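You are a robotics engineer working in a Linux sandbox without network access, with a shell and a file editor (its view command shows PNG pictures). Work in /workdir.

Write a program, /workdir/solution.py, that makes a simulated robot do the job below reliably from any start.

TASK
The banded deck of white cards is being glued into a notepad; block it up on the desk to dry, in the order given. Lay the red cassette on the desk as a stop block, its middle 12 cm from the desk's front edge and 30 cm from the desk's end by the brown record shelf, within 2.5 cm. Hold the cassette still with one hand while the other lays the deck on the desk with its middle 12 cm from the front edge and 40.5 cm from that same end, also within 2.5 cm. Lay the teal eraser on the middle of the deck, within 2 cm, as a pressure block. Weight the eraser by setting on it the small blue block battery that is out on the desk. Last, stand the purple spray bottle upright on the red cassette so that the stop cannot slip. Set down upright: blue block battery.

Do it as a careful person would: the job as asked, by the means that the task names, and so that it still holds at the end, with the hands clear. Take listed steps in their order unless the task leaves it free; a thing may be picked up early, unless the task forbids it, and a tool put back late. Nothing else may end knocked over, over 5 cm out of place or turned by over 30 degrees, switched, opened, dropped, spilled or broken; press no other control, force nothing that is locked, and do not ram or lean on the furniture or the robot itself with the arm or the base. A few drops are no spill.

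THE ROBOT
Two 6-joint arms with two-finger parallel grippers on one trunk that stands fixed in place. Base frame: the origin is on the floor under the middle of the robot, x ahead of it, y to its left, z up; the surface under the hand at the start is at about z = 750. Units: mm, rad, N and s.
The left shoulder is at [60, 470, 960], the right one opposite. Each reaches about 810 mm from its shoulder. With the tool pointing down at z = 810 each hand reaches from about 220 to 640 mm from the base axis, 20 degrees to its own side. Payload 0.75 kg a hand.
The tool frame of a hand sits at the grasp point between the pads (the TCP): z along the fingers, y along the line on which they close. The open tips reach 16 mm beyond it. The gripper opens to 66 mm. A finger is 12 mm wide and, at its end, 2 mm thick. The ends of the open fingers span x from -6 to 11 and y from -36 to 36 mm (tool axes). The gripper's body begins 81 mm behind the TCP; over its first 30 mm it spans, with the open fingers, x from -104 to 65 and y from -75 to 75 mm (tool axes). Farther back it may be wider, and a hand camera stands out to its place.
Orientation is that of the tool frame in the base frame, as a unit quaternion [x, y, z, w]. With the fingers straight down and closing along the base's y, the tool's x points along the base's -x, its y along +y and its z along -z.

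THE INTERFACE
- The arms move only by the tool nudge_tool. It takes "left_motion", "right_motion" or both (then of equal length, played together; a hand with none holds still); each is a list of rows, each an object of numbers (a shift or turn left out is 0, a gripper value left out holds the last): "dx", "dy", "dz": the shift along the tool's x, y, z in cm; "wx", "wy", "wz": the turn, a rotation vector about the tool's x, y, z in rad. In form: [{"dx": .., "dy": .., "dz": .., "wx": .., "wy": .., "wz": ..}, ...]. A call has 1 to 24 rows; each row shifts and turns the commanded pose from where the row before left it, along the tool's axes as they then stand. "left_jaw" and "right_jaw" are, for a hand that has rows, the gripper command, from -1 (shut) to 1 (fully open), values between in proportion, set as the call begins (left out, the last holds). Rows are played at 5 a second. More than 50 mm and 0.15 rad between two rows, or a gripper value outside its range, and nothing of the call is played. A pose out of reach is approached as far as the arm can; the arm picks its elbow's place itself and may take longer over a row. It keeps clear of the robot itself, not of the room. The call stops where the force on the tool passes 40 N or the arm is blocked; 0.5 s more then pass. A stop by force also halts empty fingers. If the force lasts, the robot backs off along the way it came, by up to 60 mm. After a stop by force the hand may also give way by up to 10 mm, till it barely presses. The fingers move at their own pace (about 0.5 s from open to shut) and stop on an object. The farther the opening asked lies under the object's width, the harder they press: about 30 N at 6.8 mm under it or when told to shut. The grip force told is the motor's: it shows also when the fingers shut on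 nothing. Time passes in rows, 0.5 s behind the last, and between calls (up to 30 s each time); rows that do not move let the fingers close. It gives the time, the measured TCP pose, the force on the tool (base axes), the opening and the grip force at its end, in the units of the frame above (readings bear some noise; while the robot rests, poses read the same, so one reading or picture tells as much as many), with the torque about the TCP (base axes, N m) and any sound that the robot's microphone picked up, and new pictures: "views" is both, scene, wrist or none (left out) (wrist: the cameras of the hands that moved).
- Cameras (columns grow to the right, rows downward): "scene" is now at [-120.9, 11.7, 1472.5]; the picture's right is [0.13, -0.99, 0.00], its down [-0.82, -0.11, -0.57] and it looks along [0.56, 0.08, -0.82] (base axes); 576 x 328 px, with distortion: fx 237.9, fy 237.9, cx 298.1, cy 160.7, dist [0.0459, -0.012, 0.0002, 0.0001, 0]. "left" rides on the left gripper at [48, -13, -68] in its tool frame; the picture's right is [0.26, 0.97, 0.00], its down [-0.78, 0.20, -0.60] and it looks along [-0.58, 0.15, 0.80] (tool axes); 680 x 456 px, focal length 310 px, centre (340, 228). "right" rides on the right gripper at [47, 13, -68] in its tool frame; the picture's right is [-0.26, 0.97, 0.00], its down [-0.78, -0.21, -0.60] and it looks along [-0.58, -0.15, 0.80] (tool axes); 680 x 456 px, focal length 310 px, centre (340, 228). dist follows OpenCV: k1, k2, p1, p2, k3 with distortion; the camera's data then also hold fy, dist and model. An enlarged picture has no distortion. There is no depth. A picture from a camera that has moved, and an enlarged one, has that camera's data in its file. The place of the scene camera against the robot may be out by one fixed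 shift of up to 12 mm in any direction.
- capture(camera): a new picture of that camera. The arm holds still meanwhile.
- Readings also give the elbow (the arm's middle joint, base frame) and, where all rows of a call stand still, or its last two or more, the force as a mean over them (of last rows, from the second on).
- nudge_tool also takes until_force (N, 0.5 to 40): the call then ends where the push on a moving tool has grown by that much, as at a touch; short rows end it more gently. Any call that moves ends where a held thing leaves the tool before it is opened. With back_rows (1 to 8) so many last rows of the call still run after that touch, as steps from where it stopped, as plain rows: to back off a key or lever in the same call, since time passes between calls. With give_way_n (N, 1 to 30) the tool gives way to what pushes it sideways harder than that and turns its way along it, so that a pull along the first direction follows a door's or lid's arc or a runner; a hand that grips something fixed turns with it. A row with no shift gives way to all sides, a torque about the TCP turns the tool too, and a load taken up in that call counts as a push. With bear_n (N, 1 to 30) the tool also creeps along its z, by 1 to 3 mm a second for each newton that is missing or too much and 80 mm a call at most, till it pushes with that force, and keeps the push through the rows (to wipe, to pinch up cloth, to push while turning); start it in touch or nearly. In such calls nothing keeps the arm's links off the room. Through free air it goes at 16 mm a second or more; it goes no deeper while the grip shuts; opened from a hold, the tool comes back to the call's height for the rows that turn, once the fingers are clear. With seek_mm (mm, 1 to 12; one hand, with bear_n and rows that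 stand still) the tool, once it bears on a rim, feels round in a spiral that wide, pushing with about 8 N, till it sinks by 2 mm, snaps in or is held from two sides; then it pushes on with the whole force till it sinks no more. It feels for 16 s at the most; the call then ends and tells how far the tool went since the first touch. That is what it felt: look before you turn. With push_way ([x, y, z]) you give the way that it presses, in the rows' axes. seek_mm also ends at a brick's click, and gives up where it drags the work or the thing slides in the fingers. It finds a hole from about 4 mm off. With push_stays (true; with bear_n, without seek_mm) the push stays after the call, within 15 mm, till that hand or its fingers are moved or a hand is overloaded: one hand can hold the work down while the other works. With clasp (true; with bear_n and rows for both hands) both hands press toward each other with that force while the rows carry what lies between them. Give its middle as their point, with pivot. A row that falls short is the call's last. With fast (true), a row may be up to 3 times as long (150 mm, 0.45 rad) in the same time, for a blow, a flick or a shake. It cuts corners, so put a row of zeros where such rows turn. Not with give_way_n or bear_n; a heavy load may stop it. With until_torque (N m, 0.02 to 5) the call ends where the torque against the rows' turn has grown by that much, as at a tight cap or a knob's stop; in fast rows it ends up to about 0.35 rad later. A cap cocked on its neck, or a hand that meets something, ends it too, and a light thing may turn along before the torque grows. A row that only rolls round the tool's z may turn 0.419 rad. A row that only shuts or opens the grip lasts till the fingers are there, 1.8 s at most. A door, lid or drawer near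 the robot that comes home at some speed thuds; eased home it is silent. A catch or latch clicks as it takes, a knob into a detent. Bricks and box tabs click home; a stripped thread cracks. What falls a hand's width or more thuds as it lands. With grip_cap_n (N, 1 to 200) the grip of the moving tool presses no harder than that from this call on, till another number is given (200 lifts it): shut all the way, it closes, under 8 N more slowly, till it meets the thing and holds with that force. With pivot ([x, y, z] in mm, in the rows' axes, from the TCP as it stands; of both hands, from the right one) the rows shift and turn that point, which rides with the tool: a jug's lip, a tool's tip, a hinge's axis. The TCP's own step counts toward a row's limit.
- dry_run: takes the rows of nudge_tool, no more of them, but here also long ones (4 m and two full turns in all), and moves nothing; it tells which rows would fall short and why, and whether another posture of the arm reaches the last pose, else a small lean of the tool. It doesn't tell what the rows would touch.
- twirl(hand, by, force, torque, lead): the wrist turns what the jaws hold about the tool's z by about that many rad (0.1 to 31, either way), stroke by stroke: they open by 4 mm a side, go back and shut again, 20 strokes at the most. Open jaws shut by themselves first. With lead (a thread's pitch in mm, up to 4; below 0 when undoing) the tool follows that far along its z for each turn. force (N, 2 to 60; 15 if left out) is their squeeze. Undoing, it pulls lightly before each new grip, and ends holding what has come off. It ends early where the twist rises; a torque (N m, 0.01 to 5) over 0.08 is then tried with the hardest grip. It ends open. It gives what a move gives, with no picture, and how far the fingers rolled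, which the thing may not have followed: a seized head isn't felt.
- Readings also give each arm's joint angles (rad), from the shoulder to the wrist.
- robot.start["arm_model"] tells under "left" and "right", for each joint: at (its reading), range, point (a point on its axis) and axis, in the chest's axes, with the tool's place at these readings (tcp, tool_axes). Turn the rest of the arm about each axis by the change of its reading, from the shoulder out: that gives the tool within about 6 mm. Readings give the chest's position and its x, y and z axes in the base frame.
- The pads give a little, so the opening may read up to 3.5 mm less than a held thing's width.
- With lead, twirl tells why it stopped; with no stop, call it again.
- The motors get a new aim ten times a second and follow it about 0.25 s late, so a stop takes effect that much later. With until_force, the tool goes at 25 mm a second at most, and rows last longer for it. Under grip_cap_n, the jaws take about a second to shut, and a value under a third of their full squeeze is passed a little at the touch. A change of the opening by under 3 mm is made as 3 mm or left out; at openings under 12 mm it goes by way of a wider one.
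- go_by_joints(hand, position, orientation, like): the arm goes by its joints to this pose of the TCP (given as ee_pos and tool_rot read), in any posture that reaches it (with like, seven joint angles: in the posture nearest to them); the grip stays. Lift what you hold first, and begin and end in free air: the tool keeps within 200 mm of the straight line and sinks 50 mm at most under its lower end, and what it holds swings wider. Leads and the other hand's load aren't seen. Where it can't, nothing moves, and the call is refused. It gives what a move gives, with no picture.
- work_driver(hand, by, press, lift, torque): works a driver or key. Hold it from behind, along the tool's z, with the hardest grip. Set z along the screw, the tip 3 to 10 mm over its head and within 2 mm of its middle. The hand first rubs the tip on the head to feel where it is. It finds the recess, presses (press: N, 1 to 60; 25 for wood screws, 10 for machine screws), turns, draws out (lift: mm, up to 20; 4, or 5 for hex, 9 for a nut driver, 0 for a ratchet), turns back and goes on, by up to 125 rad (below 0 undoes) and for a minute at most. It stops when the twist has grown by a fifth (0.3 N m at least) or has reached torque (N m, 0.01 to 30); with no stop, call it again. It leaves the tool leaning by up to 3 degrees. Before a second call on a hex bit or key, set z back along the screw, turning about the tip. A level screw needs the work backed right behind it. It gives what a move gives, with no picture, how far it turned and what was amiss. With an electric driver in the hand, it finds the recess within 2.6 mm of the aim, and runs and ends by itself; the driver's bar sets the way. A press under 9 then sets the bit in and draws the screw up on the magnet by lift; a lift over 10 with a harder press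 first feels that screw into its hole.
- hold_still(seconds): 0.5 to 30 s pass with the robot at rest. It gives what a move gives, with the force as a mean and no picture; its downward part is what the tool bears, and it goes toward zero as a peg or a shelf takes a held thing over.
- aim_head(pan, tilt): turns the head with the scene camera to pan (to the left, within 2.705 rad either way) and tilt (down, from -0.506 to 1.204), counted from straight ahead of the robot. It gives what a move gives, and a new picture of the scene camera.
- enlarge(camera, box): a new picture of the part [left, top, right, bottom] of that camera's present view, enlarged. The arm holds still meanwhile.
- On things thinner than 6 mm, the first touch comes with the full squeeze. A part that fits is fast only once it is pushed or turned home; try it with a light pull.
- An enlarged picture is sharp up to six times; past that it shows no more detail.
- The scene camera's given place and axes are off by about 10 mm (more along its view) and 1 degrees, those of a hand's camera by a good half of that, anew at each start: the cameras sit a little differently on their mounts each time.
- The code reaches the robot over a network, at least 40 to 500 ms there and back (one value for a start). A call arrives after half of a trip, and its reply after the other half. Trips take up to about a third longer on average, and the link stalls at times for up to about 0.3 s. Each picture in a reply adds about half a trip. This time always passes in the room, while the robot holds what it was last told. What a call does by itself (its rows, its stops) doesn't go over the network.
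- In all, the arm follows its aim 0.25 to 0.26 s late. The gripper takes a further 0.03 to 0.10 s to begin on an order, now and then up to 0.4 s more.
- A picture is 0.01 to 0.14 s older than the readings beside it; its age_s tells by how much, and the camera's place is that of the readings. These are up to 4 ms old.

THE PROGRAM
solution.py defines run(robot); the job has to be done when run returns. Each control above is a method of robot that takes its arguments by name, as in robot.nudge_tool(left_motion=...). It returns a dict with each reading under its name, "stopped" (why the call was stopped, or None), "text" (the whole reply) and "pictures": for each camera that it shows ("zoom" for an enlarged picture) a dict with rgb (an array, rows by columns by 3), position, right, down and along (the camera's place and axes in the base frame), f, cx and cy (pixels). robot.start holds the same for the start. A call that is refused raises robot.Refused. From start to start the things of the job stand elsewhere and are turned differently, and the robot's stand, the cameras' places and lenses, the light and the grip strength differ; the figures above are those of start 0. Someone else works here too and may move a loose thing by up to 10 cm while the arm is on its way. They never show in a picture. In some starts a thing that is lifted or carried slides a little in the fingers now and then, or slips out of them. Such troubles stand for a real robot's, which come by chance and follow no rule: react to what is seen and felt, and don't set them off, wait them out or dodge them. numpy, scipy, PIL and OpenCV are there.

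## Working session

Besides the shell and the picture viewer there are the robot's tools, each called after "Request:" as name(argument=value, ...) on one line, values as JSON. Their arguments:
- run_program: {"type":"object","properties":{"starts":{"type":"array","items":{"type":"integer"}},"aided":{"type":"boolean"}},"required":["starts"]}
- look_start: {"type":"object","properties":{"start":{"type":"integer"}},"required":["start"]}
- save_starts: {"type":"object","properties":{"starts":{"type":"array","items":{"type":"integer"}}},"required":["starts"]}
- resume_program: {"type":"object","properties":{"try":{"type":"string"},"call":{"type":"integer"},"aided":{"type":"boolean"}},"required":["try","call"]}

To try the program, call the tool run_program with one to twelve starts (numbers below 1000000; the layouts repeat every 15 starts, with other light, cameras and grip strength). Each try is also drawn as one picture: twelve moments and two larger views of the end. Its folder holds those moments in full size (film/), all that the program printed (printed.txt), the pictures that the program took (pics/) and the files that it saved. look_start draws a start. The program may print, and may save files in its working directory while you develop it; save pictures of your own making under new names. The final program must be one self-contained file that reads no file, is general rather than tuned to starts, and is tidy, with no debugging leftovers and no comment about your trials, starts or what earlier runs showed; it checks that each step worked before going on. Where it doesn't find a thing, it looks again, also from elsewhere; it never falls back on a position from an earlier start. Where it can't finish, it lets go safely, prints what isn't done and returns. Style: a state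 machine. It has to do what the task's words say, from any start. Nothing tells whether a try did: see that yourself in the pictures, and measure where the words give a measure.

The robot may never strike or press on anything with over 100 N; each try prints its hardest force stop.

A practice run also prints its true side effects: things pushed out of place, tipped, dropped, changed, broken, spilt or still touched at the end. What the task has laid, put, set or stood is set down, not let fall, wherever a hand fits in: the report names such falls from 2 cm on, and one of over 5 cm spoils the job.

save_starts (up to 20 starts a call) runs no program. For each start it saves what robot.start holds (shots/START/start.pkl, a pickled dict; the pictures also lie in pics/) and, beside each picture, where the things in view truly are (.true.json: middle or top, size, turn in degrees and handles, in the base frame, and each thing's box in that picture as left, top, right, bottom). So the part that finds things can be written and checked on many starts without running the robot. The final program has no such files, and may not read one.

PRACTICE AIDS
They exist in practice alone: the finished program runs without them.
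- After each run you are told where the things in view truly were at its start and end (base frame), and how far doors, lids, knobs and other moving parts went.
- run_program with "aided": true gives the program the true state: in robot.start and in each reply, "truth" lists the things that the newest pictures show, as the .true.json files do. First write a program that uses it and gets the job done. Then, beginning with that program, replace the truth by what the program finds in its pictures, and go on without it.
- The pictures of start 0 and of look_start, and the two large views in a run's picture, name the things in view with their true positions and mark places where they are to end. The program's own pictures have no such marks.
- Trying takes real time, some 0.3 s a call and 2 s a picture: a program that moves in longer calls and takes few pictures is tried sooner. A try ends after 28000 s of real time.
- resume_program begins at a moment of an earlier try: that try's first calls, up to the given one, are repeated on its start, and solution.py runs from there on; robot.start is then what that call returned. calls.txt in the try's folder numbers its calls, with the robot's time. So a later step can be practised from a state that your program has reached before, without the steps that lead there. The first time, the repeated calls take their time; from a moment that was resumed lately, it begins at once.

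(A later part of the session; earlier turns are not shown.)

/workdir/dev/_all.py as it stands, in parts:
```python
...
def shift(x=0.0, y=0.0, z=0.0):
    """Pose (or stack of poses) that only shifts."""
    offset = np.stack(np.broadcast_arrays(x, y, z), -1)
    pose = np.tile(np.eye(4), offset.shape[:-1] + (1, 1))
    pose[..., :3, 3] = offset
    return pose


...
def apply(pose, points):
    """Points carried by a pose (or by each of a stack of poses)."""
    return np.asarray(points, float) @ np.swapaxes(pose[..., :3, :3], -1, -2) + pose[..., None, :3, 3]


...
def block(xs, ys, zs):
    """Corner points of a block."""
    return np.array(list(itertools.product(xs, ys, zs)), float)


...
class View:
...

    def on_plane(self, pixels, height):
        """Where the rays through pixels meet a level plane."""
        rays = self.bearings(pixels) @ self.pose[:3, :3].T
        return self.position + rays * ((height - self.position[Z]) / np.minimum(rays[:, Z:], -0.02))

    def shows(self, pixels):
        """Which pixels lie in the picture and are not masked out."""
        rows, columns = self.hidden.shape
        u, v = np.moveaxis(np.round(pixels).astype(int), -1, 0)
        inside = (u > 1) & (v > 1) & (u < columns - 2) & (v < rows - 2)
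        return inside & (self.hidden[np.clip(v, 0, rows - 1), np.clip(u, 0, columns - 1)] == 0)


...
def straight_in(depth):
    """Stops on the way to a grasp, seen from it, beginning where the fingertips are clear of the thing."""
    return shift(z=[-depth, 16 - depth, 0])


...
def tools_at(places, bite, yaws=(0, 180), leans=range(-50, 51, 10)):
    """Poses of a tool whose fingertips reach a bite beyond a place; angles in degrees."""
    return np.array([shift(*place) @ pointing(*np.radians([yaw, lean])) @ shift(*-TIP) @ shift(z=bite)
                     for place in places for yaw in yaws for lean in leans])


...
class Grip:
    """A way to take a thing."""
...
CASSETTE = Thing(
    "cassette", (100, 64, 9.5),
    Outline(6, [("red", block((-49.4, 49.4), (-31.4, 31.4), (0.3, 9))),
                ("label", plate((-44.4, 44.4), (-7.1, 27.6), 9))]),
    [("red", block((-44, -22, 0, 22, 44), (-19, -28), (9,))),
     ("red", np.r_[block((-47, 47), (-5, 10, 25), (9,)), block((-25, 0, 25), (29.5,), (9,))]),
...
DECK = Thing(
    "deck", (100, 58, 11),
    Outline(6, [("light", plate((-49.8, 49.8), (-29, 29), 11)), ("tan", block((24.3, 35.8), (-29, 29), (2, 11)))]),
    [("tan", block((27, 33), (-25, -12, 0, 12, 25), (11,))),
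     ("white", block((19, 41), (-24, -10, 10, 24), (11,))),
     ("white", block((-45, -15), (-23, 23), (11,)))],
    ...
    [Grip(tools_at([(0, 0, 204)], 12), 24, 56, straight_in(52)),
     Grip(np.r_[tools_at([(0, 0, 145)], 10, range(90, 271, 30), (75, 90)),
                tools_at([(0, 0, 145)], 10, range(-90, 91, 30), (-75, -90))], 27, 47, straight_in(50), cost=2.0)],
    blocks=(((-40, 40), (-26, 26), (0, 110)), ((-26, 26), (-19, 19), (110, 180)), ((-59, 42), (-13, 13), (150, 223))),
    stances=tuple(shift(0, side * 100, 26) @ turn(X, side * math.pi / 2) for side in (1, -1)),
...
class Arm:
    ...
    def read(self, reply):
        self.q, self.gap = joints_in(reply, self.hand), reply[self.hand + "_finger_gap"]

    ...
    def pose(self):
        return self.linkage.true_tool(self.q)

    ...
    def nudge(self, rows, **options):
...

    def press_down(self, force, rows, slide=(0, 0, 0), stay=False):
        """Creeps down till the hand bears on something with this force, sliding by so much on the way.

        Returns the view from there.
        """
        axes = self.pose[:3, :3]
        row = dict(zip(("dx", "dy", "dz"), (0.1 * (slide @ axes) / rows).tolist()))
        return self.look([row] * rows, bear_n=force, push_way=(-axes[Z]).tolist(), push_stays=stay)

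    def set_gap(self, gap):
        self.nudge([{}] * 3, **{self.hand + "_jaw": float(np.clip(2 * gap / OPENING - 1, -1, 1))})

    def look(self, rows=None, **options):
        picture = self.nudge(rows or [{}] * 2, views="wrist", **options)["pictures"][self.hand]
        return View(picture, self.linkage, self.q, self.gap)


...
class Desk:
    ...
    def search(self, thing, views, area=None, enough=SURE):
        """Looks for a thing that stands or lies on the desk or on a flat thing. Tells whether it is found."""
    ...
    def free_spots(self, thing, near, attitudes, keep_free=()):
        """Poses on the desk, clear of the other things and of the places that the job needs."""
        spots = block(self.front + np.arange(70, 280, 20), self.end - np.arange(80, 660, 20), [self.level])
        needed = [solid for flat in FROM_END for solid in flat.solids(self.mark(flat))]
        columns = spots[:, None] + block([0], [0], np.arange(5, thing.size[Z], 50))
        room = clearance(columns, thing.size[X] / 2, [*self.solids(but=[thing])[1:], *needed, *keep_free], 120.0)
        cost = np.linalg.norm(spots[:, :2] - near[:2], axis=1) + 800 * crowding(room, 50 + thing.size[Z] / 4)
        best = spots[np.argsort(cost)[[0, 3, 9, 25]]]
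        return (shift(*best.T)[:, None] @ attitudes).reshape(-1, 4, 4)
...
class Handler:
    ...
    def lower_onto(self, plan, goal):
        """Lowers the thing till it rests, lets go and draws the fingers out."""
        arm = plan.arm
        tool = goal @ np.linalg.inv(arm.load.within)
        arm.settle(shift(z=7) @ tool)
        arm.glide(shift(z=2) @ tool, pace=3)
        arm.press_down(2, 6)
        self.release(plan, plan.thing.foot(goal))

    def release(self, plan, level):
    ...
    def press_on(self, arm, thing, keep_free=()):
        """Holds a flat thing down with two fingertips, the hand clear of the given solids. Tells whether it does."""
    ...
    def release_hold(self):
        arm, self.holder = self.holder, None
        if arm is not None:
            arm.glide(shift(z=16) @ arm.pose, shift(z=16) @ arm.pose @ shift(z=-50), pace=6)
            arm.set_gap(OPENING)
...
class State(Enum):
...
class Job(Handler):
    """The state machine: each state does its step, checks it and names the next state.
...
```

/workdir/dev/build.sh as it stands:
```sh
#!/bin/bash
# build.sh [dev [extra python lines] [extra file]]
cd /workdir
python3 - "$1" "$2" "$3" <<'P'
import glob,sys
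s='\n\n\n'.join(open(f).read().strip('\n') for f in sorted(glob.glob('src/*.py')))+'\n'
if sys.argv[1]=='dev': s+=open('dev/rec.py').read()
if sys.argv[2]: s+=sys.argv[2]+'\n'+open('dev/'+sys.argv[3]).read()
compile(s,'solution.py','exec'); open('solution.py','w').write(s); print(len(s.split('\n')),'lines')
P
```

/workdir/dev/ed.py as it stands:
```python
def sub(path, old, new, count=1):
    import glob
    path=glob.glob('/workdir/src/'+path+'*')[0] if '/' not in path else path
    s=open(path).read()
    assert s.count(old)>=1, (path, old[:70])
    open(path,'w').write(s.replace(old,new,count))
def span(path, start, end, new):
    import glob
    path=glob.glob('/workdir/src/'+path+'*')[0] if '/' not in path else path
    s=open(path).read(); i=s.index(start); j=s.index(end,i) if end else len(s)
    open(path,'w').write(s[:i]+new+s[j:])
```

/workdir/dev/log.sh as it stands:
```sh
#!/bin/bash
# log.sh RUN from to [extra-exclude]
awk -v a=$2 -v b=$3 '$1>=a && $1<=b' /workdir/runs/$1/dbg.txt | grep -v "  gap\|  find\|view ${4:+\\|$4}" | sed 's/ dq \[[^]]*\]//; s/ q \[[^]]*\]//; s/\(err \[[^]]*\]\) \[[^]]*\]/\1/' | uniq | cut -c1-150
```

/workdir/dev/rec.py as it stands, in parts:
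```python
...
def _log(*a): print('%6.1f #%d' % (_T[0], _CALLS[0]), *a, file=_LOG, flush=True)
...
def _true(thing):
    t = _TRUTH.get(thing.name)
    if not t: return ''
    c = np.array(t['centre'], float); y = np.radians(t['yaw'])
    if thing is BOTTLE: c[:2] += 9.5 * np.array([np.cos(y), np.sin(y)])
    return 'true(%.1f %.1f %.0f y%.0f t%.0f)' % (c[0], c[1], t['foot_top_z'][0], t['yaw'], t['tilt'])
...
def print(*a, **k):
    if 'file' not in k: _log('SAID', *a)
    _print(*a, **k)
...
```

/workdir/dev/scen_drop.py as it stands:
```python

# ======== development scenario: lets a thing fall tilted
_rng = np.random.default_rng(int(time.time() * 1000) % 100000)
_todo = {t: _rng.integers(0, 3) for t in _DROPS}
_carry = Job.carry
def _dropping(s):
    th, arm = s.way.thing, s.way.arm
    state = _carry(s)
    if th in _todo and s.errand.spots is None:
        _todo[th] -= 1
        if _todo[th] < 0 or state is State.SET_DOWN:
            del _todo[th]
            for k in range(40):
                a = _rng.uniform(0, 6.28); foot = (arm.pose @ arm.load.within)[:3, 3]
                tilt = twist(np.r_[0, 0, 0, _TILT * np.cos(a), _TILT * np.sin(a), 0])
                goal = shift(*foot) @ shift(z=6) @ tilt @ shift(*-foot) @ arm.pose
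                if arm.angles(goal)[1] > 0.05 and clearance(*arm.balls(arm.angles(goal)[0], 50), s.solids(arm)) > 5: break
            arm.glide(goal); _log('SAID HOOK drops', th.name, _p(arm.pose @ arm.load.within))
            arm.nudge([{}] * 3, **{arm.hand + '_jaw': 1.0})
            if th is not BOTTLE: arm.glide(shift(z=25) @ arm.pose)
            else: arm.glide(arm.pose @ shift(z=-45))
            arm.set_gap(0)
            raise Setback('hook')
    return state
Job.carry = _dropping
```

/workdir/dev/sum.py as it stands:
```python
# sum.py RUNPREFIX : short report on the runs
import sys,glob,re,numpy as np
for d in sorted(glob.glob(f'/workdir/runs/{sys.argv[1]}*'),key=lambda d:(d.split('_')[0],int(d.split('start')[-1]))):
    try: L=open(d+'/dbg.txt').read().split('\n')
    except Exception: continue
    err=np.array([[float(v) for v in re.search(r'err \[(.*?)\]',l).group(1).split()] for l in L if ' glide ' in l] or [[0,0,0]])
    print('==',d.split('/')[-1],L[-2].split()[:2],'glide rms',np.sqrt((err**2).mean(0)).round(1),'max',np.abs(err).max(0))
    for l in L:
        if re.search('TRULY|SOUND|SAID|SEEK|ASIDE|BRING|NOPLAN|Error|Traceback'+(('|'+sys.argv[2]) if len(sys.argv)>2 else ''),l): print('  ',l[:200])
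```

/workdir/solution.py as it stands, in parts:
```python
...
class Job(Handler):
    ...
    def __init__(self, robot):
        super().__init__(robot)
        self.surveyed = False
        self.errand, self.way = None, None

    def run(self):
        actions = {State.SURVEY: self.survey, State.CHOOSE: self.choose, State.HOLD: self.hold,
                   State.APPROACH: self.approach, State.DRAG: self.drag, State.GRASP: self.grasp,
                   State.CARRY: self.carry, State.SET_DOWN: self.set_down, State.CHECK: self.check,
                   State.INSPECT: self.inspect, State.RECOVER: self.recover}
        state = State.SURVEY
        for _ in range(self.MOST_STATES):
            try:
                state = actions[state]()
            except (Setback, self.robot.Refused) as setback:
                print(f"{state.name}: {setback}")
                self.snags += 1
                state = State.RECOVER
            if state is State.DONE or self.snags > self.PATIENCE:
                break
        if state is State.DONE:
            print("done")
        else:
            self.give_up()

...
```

```bash
cd /workdir && dev/log.sh 016_start50 428 456 | cut -c1-200;  dev/log.sh 016_start50 680 730 | grep -v "find " | cut -c1-200
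```

```text
 431.8 #175   glide right (458.6 -76.3 791.1 y-89.7 t9.9) err [ 0.7 -0.2 -2.5] F [7.7, 6.3, -8.9] gap 21.0
 433.0 #176 load eraser [ 0.2 -0.2  1.4 -0.   0.  -0.2] (459.3 -77.9 770.9 y-90.1 t0.4) true(463.0 -75.0 771 y-90 t0) gap 21.0
 436.4 #177   travel right (362.8 -7.1 790.2 y-89.7 t10.0) err [-0.4 -1.9 -1. ] gap 21.0
 437.7 #178 load eraser [ 0.3 -0.2  1.8 -0.   0.  -0.4] (362.3 -10.3 772.0 y-90.0 t0.4) true(366.0 -8.0 771 y-90 t0) gap 21.0
 437.7 #178 refit deck [62] True (363.6 -6.6 748.8 y-90.0 t0.0) true(367.0 -8.0 750 y-90 t0) sup 0.59 shown 0.45
 437.7 #178 SET_DOWN
 439.5 #179   glide right (363.9 -5.2 784.0 y-89.5 t10.0) err [-0.2  0.4  1.6] F [-11.3, -15.7, 3.8] gap 21.0
 441.3 #180   glide right (363.9 -5.2 779.0 y-89.5 t10.0) err [-0.2  1.3  1.3] F [-1.1, 0.6, 3.2] gap 21.0
 443.3 #181   pressed right (364.0 -3.2 778.9 y-89.3 t10.6) F [-0.1, -0.3, 8.8] gap 21.0
 445.1 #182 TRULY MOVED banded card deck [367.0, -8.0, 755.0] -90.0 -> [358.0, -8.0, 755.0] -90.0 0
 445.1 #182 TRULY MOVED eraser [368.0, -2.0, 767.0] -90.0 -> [360.0, -3.0, 767.0] -90.0 0
 447.7 #183   glide right (364.9 -10.2 807.2 y-89.4 t10.6) err [0.7 2.3 6.2] F [11.6, 18.0, -6.8] gap 54.0
 447.7 #183 CHECK
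 453.1 #186   glide right (364.0 -52.6 856.5 y-89.7 t10.0) err [-1.1 -0.2 -3.9] F [13.4, 16.0, -5.0] gap 66.0
 454.4 #187 refit eraser [64, 65] True (356.4 -4.1 761.8 y-89.6 t0.0) true(360.0 -3.0 761 y-90 t0) sup 0.82 shown 2.00
 454.4 #187 APPROACH
 454.4 #187 PLAN battery left (471.1 34.8 785.6 y-77.3 t20.0) -> (356.4 2.6 810.5 y-89.6 t20.0) grip 0 
 680.1 #277 load battery [-0.4  1.3  0.1  0.  -0.   0.1] (355.9 -5.1 787.2 y90.2 t0.4) true(359.0 -4.0 787 y90 t0) gap 25.5
 680.1 #277 refit eraser [92] True (355.4 -4.5 761.4 y-89.8 t0.0) true(360.0 -3.0 761 y-90 t0) sup 0.88 shown 0.72
 680.1 #277 SET_DOWN
 681.9 #278   glide right (356.2 -4.0 819.3 y-179.9 t20.0) err [-0.9 -0.1  1.4] F [-2.3, -3.0, 4.1] gap 25.5
 683.8 #279   glide right (356.2 -4.0 814.3 y-179.9 t20.0) err [-0.9  0.7  0.1] F [0.3, 1.6, 5.9] gap 25.5
 685.8 #280   pressed right (356.3 -2.5 810.6 y-179.6 t20.2) F [-1.4, -1.0, 8.6] gap 25.5
 691.2 #282   glide right (339.4 -2.4 855.5 y-179.6 t20.1) err [1.2 0.2 2.7] F [6.6, 13.6, -6.1] gap 57.4
 691.2 #282 CHECK
 696.5 #285   glide right (293.1 -3.3 880.3 y-179.5 t20.0) err [-1.3 -1.7 -6.2] F [7.0, 17.4, -5.4] gap 65.5
 697.7 #286 refit battery [94, 95] True (356.2 -2.3 773.1 y91.3 t0.0) true(360.0 -1.0 773 y91 t0) sup 0.76 shown 2.00
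 697.7 #286 SEEK deck
 716.4 #293 search deck [96, 97, 98] True (353.2 -8.7 749.6 y-89.9 t0.0) true(357.0 -9.0 750 y-90 t0) sup 0.89 shown 2.28
 716.4 #293 APPROACH
 716.4 #293 PLAN bottle left (514.3 258.9 956.7 y-176.6 t0.0) -> (362.8 99.5 966.0 y-90.5 t0.0) grip 0 
 727.1 #295   travel right (250.0 -450.0 1080.0 y-151.4 t0.0) err [2.2 0.4 1.5] gap 65.5
```

```bash
cd /workdir && python3 - <<'E'
import re,glob,numpy as np
R={}
for p in sorted(glob.glob('runs/01[0456]*/dbg.txt')):
    th=None;pr=None
    for l in open(p):
        m=re.search(r'PLAN (\w+)',l)
        if m: th=m[1]
        if 'HOLD' in l: th=None
        m=re.search(r'pressed \w+ \((\S+) (\S+) (\S+) .*F \[(.*)\]',l)
        if m: pr=np.array(m.groups()[:3],float); F=eval(m[4])[2]; continue
        m=re.search(r' gap \w+ \S+ \S+ \((\S+) (\S+) (\S+)',l)
        if m and pr is not None and th: R.setdefault(th,[]).append(np.r_[np.array(m.groups(),float)-pr,F])
        if 'view' not in l and 'MOVED' not in l: pr=None
for k,v in R.items():
    v=np.array(v); print(k,len(v),'dz',np.percentile(v[:,2],[0,10,50,90]).round(1),'dxy',np.percentile(np.hypot(v[:,0],v[:,1]),[50,90,100]).round(1),'F',np.percentile(v[:,3],[10,50,90]))
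E
grep -h "TRULY MOVED" runs/01[0456]*/dbg.txt | grep "deck" | cut -c1-150
```

```text
cassette 27 dz [-4.8 -2.9 -1.2 -0. ] dxy [0.6 1.3 1.5] F [ 7.22  9.   10.38]
eraser 28 dz [-4.5 -3.5 -2.2  0. ] dxy [0.9 1.5 2.1] F [7.77 8.7  9.5 ]
deck 26 dz [-3.2 -2.8 -1.2  0.1] dxy [0.5 1.6 2.1] F [ 7.    9.05 10.4 ]
battery 46 dz [-6.4 -4.7 -2.4 -0.6] dxy [0.7 1.9 2.6] F [7.1  8.45 9.45]
bottle 29 dz [-7.8 -1.2  0.   0.6] dxy [0.5 1.  1.5] F [0.5  3.8  8.06]
 249.5 #96 TRULY MOVED banded card deck [423.0, -129.0, 755.0] -90.0 -> [445.0, -223.0, 755.0] -89.0 0
 367.1 #159 TRULY MOVED banded card deck [415.0, -9.0, 755.0] -90.0 -> [404.0, -8.0, 755.0] -90.0 0
 264.9 #101 TRULY MOVED banded card deck [286.0, -175.0, 755.0] -90.0 -> [285.0, -269.0, 755.0] -91.0 0
 445.1 #182 TRULY MOVED banded card deck [367.0, -8.0, 755.0] -90.0 -> [358.0, -8.0, 755.0] -90.0 0
```

```bash
cd /workdir && cat > /tmp/e.py <<'E'
exec(open('/workdir/dev/ed.py').read())
span('40',"    def press_down(self","    def set_gap(self",'''    def shifts(self, offset, count):
        """So many rows that together shift the commanded pose by an offset in the base frame."""
        return [dict(zip(("dx", "dy", "dz"), (0.1 * (offset @ self.pose[:3, :3]) / count).tolist()))] * count

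    def press_down(self, force, rows, slide=(0, 0, 0), stay=False):
        """Creeps down till the hand bears on something with this force, and may slide. Returns the view from there."""
        return self.look(self.shifts(slide, rows), bear_n=force, push_way=(-self.pose[Z, :3]).tolist(), push_stays=stay)

''')
sub('60',"""        arm.press_down(2, 6)
""","""        arm.press_down(2, 6)
        arm.nudge(arm.shifts((0, 0, 2.5), 1))  # eases the push, or the hand would sink as it opens
""")
E
python3 /tmp/e.py; cat > dev/scen_drag.py <<'E'

# ======== development scenario: drags the flat things up to the stand first
_todo = {CASSETTE, DECK}
_approach = Job.approach
def _dragging(s):
    th = s.errand.thing
    if th not in _todo: return _approach(s)
    _todo.discard(th); s.release_hold(); arm = s.arms[th is DECK]
    if s.press_on(arm, th):
        step = np.array([243 - s.desk.poses[th][0, 3], 0, 0]); _log('SAID HOOK drags', th.name, step, _true(th))
        arm.press_down(4, 12, slide=step); _log('SAID HOOK dragged', _true(th))
        s.desk.poses[th] = shift(*step) @ s.desk.poses[th]; s.desk.doubtful.add(th); s.release_hold()
    return State.CHOOSE
Job.approach = _dragging
E
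dev/build.sh dev "pass" scen_drag.py
```

```text
1900 lines
```

Request:
run_program(starts=[45,58,66], aided=true)

```text
start 45: the program ran to its end; ended at 668 s after 301 calls; force stops 0; side effects: none; picture: runs/017_start45/film.png
truly, at the start (base frame, mm): cassette middle [261.0, 133.0, 755.0], turned -90.0 degrees; desk front top [345.0, -700.0, 750.0], turned -90.0 degrees; banded card deck middle [268.0, -119.0, 755.0], turned -90.0 degrees; eraser middle [336.0, -198.0, 756.0], turned -90.0 degrees; block battery middle [476.0, -23.0, 774.0], turned 59.0 degrees; desk cleaner bottle middle [369.0, 183.0, 862.0], turned 48.0 degrees; desk cleaner bottle trigger middle [349.0, 160.0, 930.0], turned to -0.0 degrees (shut 0.0, open 20.0); card reader middle [585.0, -100.0, 763.0], turned -90.0 degrees; memory card middle [556.0, -9.0, 751.0], turned -80.0 degrees; usb dock middle [600.0, -220.0, 764.0], turned -90.0 degrees; memory card middle [566.0, 38.0, 751.0], turned -105.0 degrees; usb stick middle [555.0, -334.0, 754.0], turned -20.0 degrees; reader cord middle [633.0, -167.0, 754.0]; usb stick middle [597.0, -320.0, 754.0], turned -12.0 degrees
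truly, at the end (base frame, mm): cassette middle [320.0, 42.0, 755.0], turned -89.0 degrees; desk front top [345.0, -700.0, 750.0], turned -90.0 degrees; banded card deck middle [319.0, -60.0, 755.0], turned 90.0 degrees; eraser middle [317.0, -60.0, 767.0], turned -89.0 degrees; block battery middle [318.0, -60.0, 797.0], turned 89.0 degrees; desk cleaner bottle middle [319.0, 40.0, 872.0], turned 92.0 degrees; pitch wheel middle [555.0, -565.0, 790.0], turned to -0.0 degrees (shut -40.0, open 40.0); modulation wheel middle [555.0, -595.0, 790.0], turned to -0.0 degrees (shut 0.0, open 80.0)
truly, parts that move: desk cleaner bottle trigger turns from 0 (shut) to 20 (open) degrees: -0 at the start, -0 to -0 on the way, -0 at the end; pitch wheel turns from -40 (shut) to 40 (open) degrees: -0 at the start, -0 to -0 on the way, -0 at the end; volume slider slides from 0 (shut) to 44 (open) mm: 22 at the start, 22 to 22 on the way, 22 at the end; modulation wheel turns from 0 (shut) to 80 (open) degrees: -0 at the start, -0 to -0 on the way, -0 at the end; tape rewind key slides from 0 (shut) to 2 (open) mm: -0 at the start, -0 to -0 on the way, -0 at the end; tape play key slides from 0 (shut) to 2 (open) mm: -0 at the start, -0 to -0 on the way, -0 at the end; tape forward key slides from 0 (shut) to 2 (open) mm: -0 at the start, -0 to -0 on the way, -0 at the end; tape stop key slides from 0 (shut) to 2 (open) mm: -0 at the start, -0 to -0 on the way, -0 at the end
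done
t 667.4 calls 301 views 104 cpu 33

start 58: the program ran to its end; ended at 624 s after 291 calls; force stops 0; side effects: none; picture: runs/017_start58/film.png
truly, at the start (base frame, mm): cassette middle [277.0, 150.0, 755.0], turned -90.0 degrees; desk front top [345.0, -700.0, 750.0], turned -90.0 degrees; banded card deck middle [258.0, -129.0, 755.0], turned -90.0 degrees; eraser middle [418.0, -121.0, 756.0], turned -90.0 degrees; block battery middle [395.0, 64.0, 774.0], turned 44.0 degrees; desk cleaner bottle middle [423.0, 246.0, 862.0], turned -175.0 degrees; desk cleaner bottle trigger middle [453.0, 248.0, 930.0], turned to -0.0 degrees (shut 0.0, open 20.0); memory card middle [556.0, -9.0, 751.0], turned -80.0 degrees; card reader middle [585.0, -100.0, 763.0], turned -90.0 degrees; memory card middle [566.0, 38.0, 751.0], turned -105.0 degrees
truly, at the end (base frame, mm): cassette middle [322.0, 48.0, 755.0], turned -90.0 degrees; desk front top [345.0, -700.0, 750.0], turned -90.0 degrees; banded card deck middle [316.0, -60.0, 755.0], turned -90.0 degrees; eraser middle [318.0, -57.0, 767.0], turned -90.0 degrees; block battery middle [320.0, -60.0, 797.0], turned 90.0 degrees; desk cleaner bottle middle [317.0, 55.0, 872.0], turned -90.0 degrees; desk cleaner bottle trigger middle [317.0, 86.0, 940.0], turned to -0.0 degrees (shut 0.0, open 20.0); pitch wheel middle [555.0, -565.0, 790.0], turned to -0.0 degrees (shut -40.0, open 40.0); modulation wheel middle [555.0, -595.0, 790.0], turned to -0.0 degrees (shut 0.0, open 80.0)
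truly, parts that move: desk cleaner bottle trigger turns from 0 (shut) to 20 (open) degrees: -0 at the start, -0 to -0 on the way, -0 at the end; pitch wheel turns from -40 (shut) to 40 (open) degrees: -0 at the start, -0 to -0 on the way, -0 at the end; modulation wheel turns from 0 (shut) to 80 (open) degrees: -0 at the start, -0 to -0 on the way, -0 at the end; tape rewind key slides from 0 (shut) to 2 (open) mm: -0 at the start, -0 to -0 on the way, -0 at the end; tape play key slides from 0 (shut) to 2 (open) mm: -0 at the start, -0 to -0 on the way, -0 at the end; tape forward key slides from 0 (shut) to 2 (open) mm: -0 at the start, -0 to -0 on the way, -0 at the end; microphone switch turns from -10 (shut) to 10 (open) degrees: -10 at the start, -10 to -10 on the way, -10 at the end; tape stop key slides from 0 (shut) to 2 (open) mm: -0 at the start, -0 to -0 on the way, -0 at the end
done
t 623.5 calls 291 views 102 cpu 32

start 66: the program ran to its end; ended at 758 s after 354 calls; force stops 0; side effects: none; picture: runs/017_start66/film.png
truly, at the start (base frame, mm): cassette middle [290.0, 119.0, 755.0], turned -90.0 degrees; banded card deck middle [278.0, -191.0, 755.0], turned -90.0 degrees; eraser middle [446.0, -252.0, 756.0], turned -90.0 degrees; block battery middle [419.0, 15.0, 774.0], turned 82.0 degrees; desk cleaner bottle middle [432.0, 195.0, 862.0], turned -64.0 degrees; desk cleaner bottle trigger middle [419.0, 222.0, 930.0], turned to -0.0 degrees (shut 0.0, open 20.0); memory card middle [566.0, -12.0, 751.0], turned -105.0 degrees; mobile phone middle [620.0, 150.0, 754.0], turned -84.0 degrees; memory card middle [556.0, -59.0, 751.0], turned -80.0 degrees; cassette middle [670.0, 20.0, 755.0], turned -82.0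 degrees; card reader middle [585.0, -150.0, 763.0], turned -90.0 degrees
truly, at the end (base frame, mm): cassette middle [322.0, -9.0, 755.0], turned 89.0 degrees; desk front top [345.0, -750.0, 750.0], turned -90.0 degrees; banded card deck middle [315.0, -114.0, 755.0], turned -91.0 degrees; eraser middle [315.0, -110.0, 767.0], turned -91.0 degrees; block battery middle [317.0, -109.0, 797.0], turned 89.0 degrees; desk cleaner bottle middle [323.0, 3.0, 872.0], turned -91.0 degrees; desk cleaner bottle trigger middle [323.0, 34.0, 940.0], turned to -0.0 degrees (shut 0.0, open 20.0)
truly, parts that move: desk cleaner bottle trigger turns from 0 (shut) to 20 (open) degrees: -0 at the start, -0 to -0 on the way, -0 at the end; pitch wheel turns from -40 (shut) to 40 (open) degrees: -0 at the start, -0 to -0 on the way, -0 at the end; tape rewind key slides from 0 (shut) to 2 (open) mm: -0 at the start, -0 to -0 on the way, -0 at the end; tape forward key slides from 0 (shut) to 2 (open) mm: -0 at the start, -0 to -0 on the way, -0 at the end; tape play key slides from 0 (shut) to 2 (open) mm: -0 at the start, -0 to -0 on the way, -0 at the end; microphone switch turns from -10 (shut) to 10 (open) degrees: -10 at the start, -10 to -10 on the way, -10 at the end; tape stop key slides from 0 (shut) to 2 (open) mm: -0 at the start, -0 to -0 on the way, -0 at the end; tape eject key slides from 0 (shut) to 2 (open) mm: -0 at the start, -0 to -0 on the way, -0 at the end
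done
t 758.1 calls 354 views 118 cpu 36
```

```bash
cd /workdir && python3 dev/sum.py 017 "SAID|STOPPED|MOVED|DRAG|SOUND| PLAN " | grep -v NOPLAN | cut -c1-200
```

```text
== 017_start45 ['667.4', '#301'] glide rms [1.5 1.4 2.1] max [5.2 4.4 7.7]
    196.5 #64 SAID HOOK drags cassette [-26.98381948   0.           0.        ] true(262.0 131.0 750 y-90 t0)
    199.7 #65 TRULY MOVED cassette [262.0, 131.0, 755.0] -90.0 -> [245.0, 130.0, 755.0] -90.0 0
    199.7 #65 SAID HOOK dragged true(245.0 130.0 750 y-90 t0)
    205.0 #67 SEEK cassette
    228.1 #75 BRING_IN cassette
    228.1 #75 DRAG
    254.7 #87 TRULY MOVED cassette [242.0, 129.0, 755.0] -90.0 -> [273.0, 101.0, 755.0] -90.0 0
    260.6 #89 SEEK cassette
    282.9 #96 PLAN cassette left (282.2 91.1 768.6 y89.8 t10.0) -> (325.0 39.6 768.7 y90.0 t10.0) grip 0 
    302.3 #106 TRULY MOVED cassette [270.0, 100.0, 755.0] -90.0 -> [262.0, 99.0, 755.0] -89.0 0
    377.7 #146 SAID HOOK drags deck [-31.11949237   0.           0.        ] true(269.0 -118.0 750 y-90 t0)
    380.9 #147 TRULY MOVED banded card deck [269.0, -118.0, 755.0] -90.0 -> [249.0, -116.0, 755.0] -90.0 0
    380.9 #147 SAID HOOK dragged true(249.0 -116.0 750 y-90 t0)
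    385.8 #149 SEEK deck
    431.7 #170 PLAN deck right (254.0 -113.3 769.4 y-91.4 t10.0) -> (325.0 -70.8 769.0 y90.0 t10.0) grip 1 
    497.9 #201 PLAN eraser right (341.1 -206.1 770.2 y87.2 t0.0) -> (325.2 -67.9 781.9 y89.4 t0.0) grip 0 
    550.6 #231 PLAN battery right (487.3 -28.1 790.5 y-120.4 t20.0) -> (323.0 -65.5 814.7 y-90.5 t20.0) grip 0 
    603.7 #261 PLAN bottle left (386.2 186.5 958.4 y-132.8 t10.0) -> (329.2 44.3 967.7 y-89.3 t10.0) grip 0 
    667.4 #301 SAID done
    667.4 #301 SAID t 667.4 calls 301 views 104 cpu 33
== 017_start58 ['623.5', '#291'] glide rms [1.  1.1 2.1] max [2.9 2.9 6.8]
    198.1 #67 SAID HOOK drags cassette [-32.84911076   0.           0.        ] true(277.0 149.0 750 y-90 t0)
    201.2 #68 TRULY MOVED cassette [277.0, 149.0, 755.0] -90.0 -> [253.0, 149.0, 755.0] -90.0 0
    201.2 #68 SAID HOOK dragged true(253.0 149.0 750 y-90 t0)
    206.1 #70 SEEK cassette
    223.4 #77 BRING_IN cassette
    223.4 #77 DRAG
    254.6 #90 TRULY MOVED cassette [253.0, 148.0, 755.0] -90.0 -> [282.0, 143.0, 755.0] -90.0 0
    259.5 #92 SEEK cassette
    278.6 #99 PLAN cassette left (281.2 135.5 769.0 y90.8 t9.9) -> (316.0 43.6 768.3 y90.0 t10.0) grip 0 
    371.0 #146 TRULY MOVED banded card deck [258.0, -129.0, 755.0] -90.0 -> [283.0, -180.0, 755.0] -89.0 0
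    372.0 #147 TRULY MOVED banded card deck [283.0, -180.0, 755.0] -89.0 -> [295.0, -204.0, 755.0] -88.0 0
    403.0 #162 PLAN deck right (295.0 -208.0 768.5 y92.3 t0.0) -> (316.0 -63.5 769.4 y90.0 t0.0) grip 0 
    455.2 #192 PLAN eraser right (417.2 -119.1 769.8 y-91.4 t0.0) -> (315.1 -56.9 780.2 y-90.0 t0.0) grip 0 
    507.6 #220 PLAN battery left (399.4 67.8 788.9 y-137.7 t10.0) -> (317.3 -52.7 811.7 y-90.3 t10.0) grip 0 
    558.7 #248 PLAN bottle left (417.2 244.7 957.9 y-173.4 t10.0) -> (319.0 50.7 967.9 y-89.8 t10.0) grip 0 
    623.5 #291 SAID done
    623.5 #291 SAID t 623.5 calls 291 views 102 cpu 32
== 017_start66 ['758.1', '#354'] glide rms [1.1 1.6 2.5] max [ 2.8  4.5 10.9]
    199.1 #64 SAID HOOK drags cassette [-47.27066301   0.           0.        ] true(291.0 118.0 750 y-90 t0)
    202.1 #65 TRULY MOVED cassette [291.0, 118.0, 755.0] -90.0 -> [253.0, 119.0, 755.0] -90.0 0
    202.1 #65 SAID HOOK dragged true(253.0 119.0 750 y-90 t0)
    206.7 #67 SEEK cassette
    227.1 #74 BRING_IN cassette
    227.1 #74 DRAG
    250.2 #86 TRULY MOVED cassette [253.0, 118.0, 755.0] -89.0 -> [283.0, 117.0, 755.0] -90.0 0
    254.8 #88 SEEK cassette
    270.7 #95 PLAN cassette left (283.7 120.4 771.8 y-89.3 t10.0) -> (319.0 -0.1 771.9 y90.0 t10.0) grip 1 
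    398.0 #159 SAID HOOK drags deck [-38.31260322   0.           0.        ] true(279.0 -190.0 750 y-90 t0)
    401.0 #160 TRULY MOVED banded card deck [279.0, -190.0, 755.0] -90.0 -> [252.0, -183.0, 755.0] -90.0 0
    401.0 #160 SAID HOOK dragged true(252.0 -183.0 750 y-90 t0)
    406.4 #162 SEEK deck
    451.6 #182 BRING_IN deck
    456.4 #184 DRAG
    483.6 #197 TRULY MOVED banded card deck [250.0, -182.0, 755.0] -90.0 -> [280.0, -184.0, 755.0] -90.0 0
    489.0 #199 SEEK deck
    537.6 #220 PLAN deck right (284.7 -182.1 772.3 y-89.8 t10.0) -> (319.0 -112.4 772.2 y-90.0 t10.0) grip 1 
    587.5 #250 PLAN eraser right (455.3 -255.5 772.2 y85.8 t0.0) -> (317.4 -115.4 784.2 y89.7 t0.0) grip 0 
    645.1 #281 PLAN battery right (426.0 9.1 790.2 y86.0 t20.0) -> (318.0 -117.0 812.3 y89.6 t20.0) grip 0 
    692.5 #311 PLAN bottle left (435.8 194.2 960.4 y-66.3 t10.0) -> (322.9 -0.5 970.9 y-89.8 t10.0) grip 0 
    758.1 #354 SAID done
    758.1 #354 SAID t 758.1 calls 354 views 118 cpu 36
```

```bash
cd /workdir && cat > /tmp/e.py <<'E'
exec(open('/workdir/dev/ed.py').read())
sub('70',"""        self.errand, self.way = None, None
""","""        self.errand, self.way = None, None
        self.mishaps = (Setback, robot.Refused, ValueError, IndexError, cv2.error)  # the last three: a useless picture
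""")
sub('70',"except (Setback, self.robot.Refused) as setback:","except self.mishaps as setback:",2)
E
python3 /tmp/e.py; dev/build.sh; awk 'length>120{print FILENAME": "FNR": "length}' solution.py; python3 -m pyflakes solution.py 2>&1 | head; python3 - <<'E'
import ast,re,collections
s=open('/workdir/solution.py').read(); t=ast.parse(s)
names=collections.Counter(re.findall(r'[A-Za-z_]\w*',s))
for n in ast.walk(t):
    if isinstance(n,(ast.FunctionDef,ast.ClassDef)) and names[n.name]<2: print('unused def',n.name)
    if isinstance(n,ast.Name) and isinstance(n.ctx,ast.Store) and names[n.id]<2: print('unused',n.id)
    if isinstance(n,ast.Attribute) and isinstance(n.ctx,ast.Store) and names[n.attr]<2: print('unused attr',n.attr)
    if isinstance(n,ast.FunctionDef):
        used={m.id for m in ast.walk(n) if isinstance(m,ast.Name) and isinstance(m.ctx,ast.Load)}
        for a in n.args.args:
            if a.arg not in used and a.arg!='self': print('unused arg',n.name,a.arg)
        for m in ast.walk(n):
            if isinstance(m,ast.Name) and isinstance(m.ctx,ast.Store) and m.id not in used and m.id!='_': print('unused local',n.name,m.id)
for n in t.body:
    if isinstance(n,(ast.Import,ast.ImportFrom)):
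        for a in n.names:
            if names[a.asname or a.name]<2: print('unused import',a.name)
E
python3 dev/tplan.py 6 1 2>&1 | cut -c1-170
```

```text
1788 lines
python3.13: No module named pyflakes
unused def on_plane
0 bottle(404 20 top-95) (415 131)aside bott:r1 q1.2 15° | bott:l0 q0.9 30° | "done" 1s
1 bottle(561 20 top-86) (554 131)aside bott:r1 q0.9 33° | bott:l0 q0.6 50° | "done" 1s
2 bottle(569 -63 top-13) "not done: bottle" 0s
3 bottle(528 281 top11) (419 259)aside bott:l1 q1.2 0° | bott:l0 q1.5 10° | "done" 1s
4 bottle(391 275 top81) (375 165)aside bott:l1 q2.1 15° | bott:l0 q1.8 0° | "done" 0s
5 bottle(524 303 top56) (463 210)aside bott:l1 q1.3 15° | bott:l0 q1.4 0° | "done" 0s
6 bottle(500 53 top-66) "not done: bottle" 0s
7 bottle(494 49 top-98) "not done: bottle" 0s
8 bottle(409 198 top75) (381 91)aside bott:l1 q1.8 15° | bott:l0 q1.7 20° | "done" 0s
9 bottle(479 58 top-118) "not done: bottle" 0s
10 bottle(477 220 top71) (440 115)aside bott:l1 q1.5 15° | bott:l0 q1.6 20° | "done" 0s
11 bottle(508 209 top22) (406 166)aside bott:l1 q1.1 0° | bott:l0 q1.4 20° | "done" 1s
12 bottle(384 208 top139) (469 136)aside bott:l1 q2.2 15° | bott:l0 q1.8 10° | "done" 0s
13 bottle(450 102 top-45) (372 180)aside bott:l1 q0.8 0° | bott:l0 q1.3 0° | "done" 1s
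14 bottle(352 218 top119) (407 122)aside bott:l1 q2.3 15° | bott:l0 q1.6 0° | "done" 0s
```

```bash
cd /workdir && cat > /tmp/e.py <<'E'
exec(open('/workdir/dev/ed.py').read())
span('20',"    def on_plane(self","    def shows(self","")
span('30',"     Grip(np.r_[tools_at([(0, 0, 145)]","    blocks=(((-40, 40)","""     Grip(np.r_[tools_at([(0, 0, 145)], 10, range(90, 271, 15), range(60, 121, 15)),
                tools_at([(0, 0, 145)], 10, range(-90, 91, 15), range(-120, -59, 15))], 27, 47, straight_in(50), 2.0)],
""")
E
python3 /tmp/e.py; (python3 dev/tplan.py 6 1 > /tmp/t0 & python3 dev/tplan.py 6 2 > /tmp/t1; wait); cut -c1-190 /tmp/t0 /tmp/t1
```

```text
0 bottle(404 20 top-95) (415 131)aside bott:r1 q1.3 33° | bott:l0 q1.1 30° | "done" 2s
1 bottle(561 20 top-86) (554 131)aside bott:r1 q1.1 41° | bott:l0 q0.9 50° | "done" 4s
2 bottle(569 -63 top-13) "not done: bottle" 1s
3 bottle(528 281 top11) (419 259)aside bott:l1 q1.2 0° | bott:l0 q1.5 10° | "done" 1s
4 bottle(391 275 top81) (375 165)aside bott:l1 q2.1 30° | bott:l0 q1.8 0° | "done" 1s
5 bottle(524 303 top56) (463 210)aside bott:l1 q1.1 30° | bott:l0 q1.4 0° | "done" 1s
6 bottle(500 53 top-66) (455 155)aside bott:l1 q0.7 15° | (497 229)aside bott:l1 q1.9 30° | bott:l0 q1.4 10° | "done" 3s
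7 bottle(494 49 top-98) (510 159)aside bott:l1 q1.1 21° | (614 314)aside bott:l1 q1.8 30° | bott:l0 q1.1 10° | "done" 4s
8 bottle(409 198 top75) (381 91)aside bott:l1 q1.9 30° | bott:l0 q1.7 20° | "done" 1s
9 bottle(479 58 top-118) (531 156)aside bott:l1 q0.7 15° | bott:l0 q1.1 30° | "done" 2s
10 bottle(477 220 top71) (440 115)aside bott:l1 q1.5 30° | bott:l0 q1.6 20° | "done" 1s
11 bottle(508 209 top22) (406 166)aside bott:l1 q1.1 0° | bott:l0 q1.4 20° | "done" 1s
12 bottle(384 208 top139) (469 136)aside bott:l1 q2.2 21° | bott:l0 q1.5 10° | "done" 1s
13 bottle(450 102 top-45) (372 180)aside bott:l1 q0.8 0° | bott:l0 q1.3 0° | "done" 2s
14 bottle(352 218 top119) (407 122)aside bott:l1 q2.5 30° | bott:l0 q1.6 0° | "done" 1s
0 bottle(432 225 top70) (394 120)aside bott:l1 q1.7 30° | bott:l0 q1.4 0° | "done" 1s
1 bottle(526 78 top-78) (505 187)aside bott:l1 q0.9 21° | bott:l0 q0.9 50° | "done" 1s
2 bottle(395 191 top101) (417 82)aside bott:l1 q2.2 30° | bott:l0 q1.8 30° | "done" 1s
3 bottle(523 88 top-44) (444 165)aside bott:l1 q0.7 15° | bott:l0 q1.5 10° | "done" 1s
4 bottle(513 160 top-66) (469 262)aside bott:l1 q1.0 15° | bott:l0 q1.5 0° | "done" 1s
5 bottle(364 271 top101) (386 162)aside bott:l1 q2.4 30° | bott:l0 q1.7 0° | "done" 1s
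6 bottle(322 203 top81) (306 94)aside bott:l1 q2.3 30° | bott:l0 q1.9 10° | "done" 1s
7 bottle(555 80 top-95) "not done: bottle" 1s
8 bottle(551 45 top-72) "not done: bottle" 0s
9 bottle(517 37 top-75) (489 144)aside bott:l1 q0.9 30° | (487 249)aside bott:l1 q1.9 30° | bott:l0 q1.4 20° | "done" 2s
10 bottle(573 71 top-61) "not done: bottle" 0s
11 bottle(529 39 top-74) (500 147)aside bott:l1 q0.8 30° | (487 249)aside bott:l1 q1.9 30° | bott:l0 q1.4 20° | "done" 2s
12 bottle(409 216 top82) (394 106)aside bott:l1 q2.0 30° | bott:l0 q1.6 10° | "done" 1s
13 bottle(415 224 top32) (322 164)aside bott:l1 q1.4 30° | bott:l0 q1.9 0° | "done" 1s
14 bottle(466 46 top-58) (408 141)aside bott:l1 q0.9 15° | bott:l0 q1.6 0° | "done" 1s
```

```bash
cd /workdir && cat > /tmp/e.py <<'E'
exec(open('/workdir/dev/ed.py').read())
sub('50',"""        spots = block(self.front + np.arange(70, 280, 20), self.end - np.arange(80, 660, 20), [self.level])
""","""        deepest = min(280, 325 - apply(attitudes, thing.bulk)[..., X].max())
        spots = block(self.front + np.arange(70, deepest, 20), self.end - np.arange(80, 660, 20), [self.level])
""")
E
python3 /tmp/e.py; (python3 dev/tplan.py 6 2 > /tmp/t0 & python3 dev/tplan.py 5 2 > /tmp/t1; wait); cut -c1-250 /tmp/t0 /tmp/t1; dev/build.sh dev "_DROPS=[BOTTLE]; _TILT=0.45" scen_drop.py
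```

```text
0 bottle(432 225 top70) (394 120)aside bott:l1 q1.7 30° | bott:l0 q1.4 0° | "done" 1s
1 bottle(526 78 top-78) (505 187)aside bott:l1 q0.9 21° | bott:l0 q1.2 20° | "done" 2s
2 bottle(395 191 top101) (417 82)aside bott:l1 q2.2 30° | bott:l0 q1.8 30° | "done" 1s
3 bottle(523 88 top-44) (444 165)aside bott:l1 q0.7 15° | bott:l0 q1.4 10° | "done" 1s
4 bottle(513 160 top-66) (469 262)aside bott:l1 q1.0 15° | bott:l0 q1.3 0° | "done" 1s
5 bottle(364 271 top101) (386 162)aside bott:l1 q2.4 30° | bott:l0 q1.7 0° | "done" 1s
6 bottle(322 203 top81) (306 94)aside bott:l1 q2.3 30° | bott:l0 q1.9 10° | "done" 1s
7 bottle(555 80 top-95) "not done: bottle" 1s
8 bottle(551 45 top-72) "not done: bottle" 0s
9 bottle(517 37 top-75) (489 144)aside bott:l1 q0.9 30° | (467 209)aside bott:l1 q1.8 15° | bott:l0 q1.3 20° | "done" 2s
10 bottle(573 71 top-61) "not done: bottle" 0s
11 bottle(529 39 top-74) (500 147)aside bott:l1 q0.8 30° | (467 209)aside bott:l1 q1.8 15° | bott:l0 q1.3 20° | "done" 2s
12 bottle(409 216 top82) (394 106)aside bott:l1 q2.0 30° | bott:l0 q1.6 10° | "done" 1s
13 bottle(415 224 top32) (322 164)aside bott:l1 q1.4 30° | bott:l0 q1.9 0° | "done" 1s
14 bottle(466 46 top-58) (408 141)aside bott:l1 q0.9 15° | bott:l0 q1.4 0° | "done" 1s
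0 battery(472 -51 top-82) (469 -27)aside batt:r1 q1.3 40° | batt:r0 q1.1 10° | bott:l0 q1.6 0° | "done" 2s
1 battery(537 25 top-78) (532 49)aside batt:l1 q0.8 30° | (388 196)aside batt:l1 q2.1 40° | batt:l0 q1.9 30° | bott:l0 q1.1 20° | "done" 3s
2 battery(489 -44 top102) (495 -68)aside batt:r1 q0.9 20° | (491 -230)aside batt:r1 q1.8 40° | batt:r0 q1.5 0° | bott:l0 q1.5 30° | "done" 3s
3 battery(456 0 top-44) (439 17)aside batt:l1 q1.1 20° | (318 166)aside batt:l1 q1.9 10° | (318 146)aside batt:l1 q1.7 20° | (318 166)aside batt:l1 q1.7 20° | (338 166)aside batt:l1 q1.6 30° | (318 166)aside batt:l3 q2.2 20° | (518 26)aside batt:l3 q
4 battery(436 -1 top-156) (458 7)aside batt:r1 q1.4 30° | batt:l0 q0.9 20° | bott:l0 q1.5 0° | "done" 2s
5 battery(455 7 top-68) (447 29)aside batt:r1 q1.0 50° | batt:r1 q0.9 20° | bott:l0 q1.4 0° | "done" 2s
6 battery(374 -48 top-66) (365 -26)aside batt:r3 q1.4 10° | (408 -176)aside batt:r1 q2.0 40° | batt:r0 q1.6 10° | bott:l0 q1.5 10° | "done" 2s
7 battery(524 73 top-44) (507 90)aside batt:l1 q0.8 10° | (391 250)aside batt:l1 q2.1 40° | batt:l0 q2.0 10° | bott:l0 q0.9 40° | "done" 3s
8 battery(485 -93 top-100) (490 -69)aside batt:r1 q1.6 40° | batt:r0 q0.9 10° | bott:l0 q1.5 20° | "done" 2s
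9 battery(425 -72 top128) (440 -91)aside batt:r2 q0.9 40° | batt:r0 q1.1 10° | bott:l0 q1.6 20° | "done" 2s
10 battery(497 25 top65) (487 3)aside batt:r1 q0.9 30° | (471 -200)aside batt:r1 q1.7 40° | batt:r0 q1.6 10° | bott:l0 q1.4 20° | "done" 3s
11 battery(490 -48 top-74) (484 -25)aside batt:r1 q1.1 40° | batt:r0 q1.0 10° | bott:l0 q1.5 20° | "done" 2s
12 battery(426 -24 top-108) (433 -1)aside batt:r2 q1.6 40° | batt:r1 q1.1 20° | bott:l0 q0.9 40° | "done" 2s
13 battery(433 71 top-12) (410 77)aside batt:l1 q1.3 10° | (428 106)aside batt:l1 q1.2 10° | (448 106)aside batt:l1 q1.1 10° | (448 66)aside batt:l1 q1.3 10° | (431 140)aside batt:l1 q1.6 40° | batt:l0 q2.1 10° | bott:l0 q1.6 0° | "done" 11s
14 battery(421 -3 top-50) (406 14)aside batt:r1 q0.8 30° | batt:r1 q1.0 20° | bott:l0 q1.3 10° | "done" 2s
1908 lines
```

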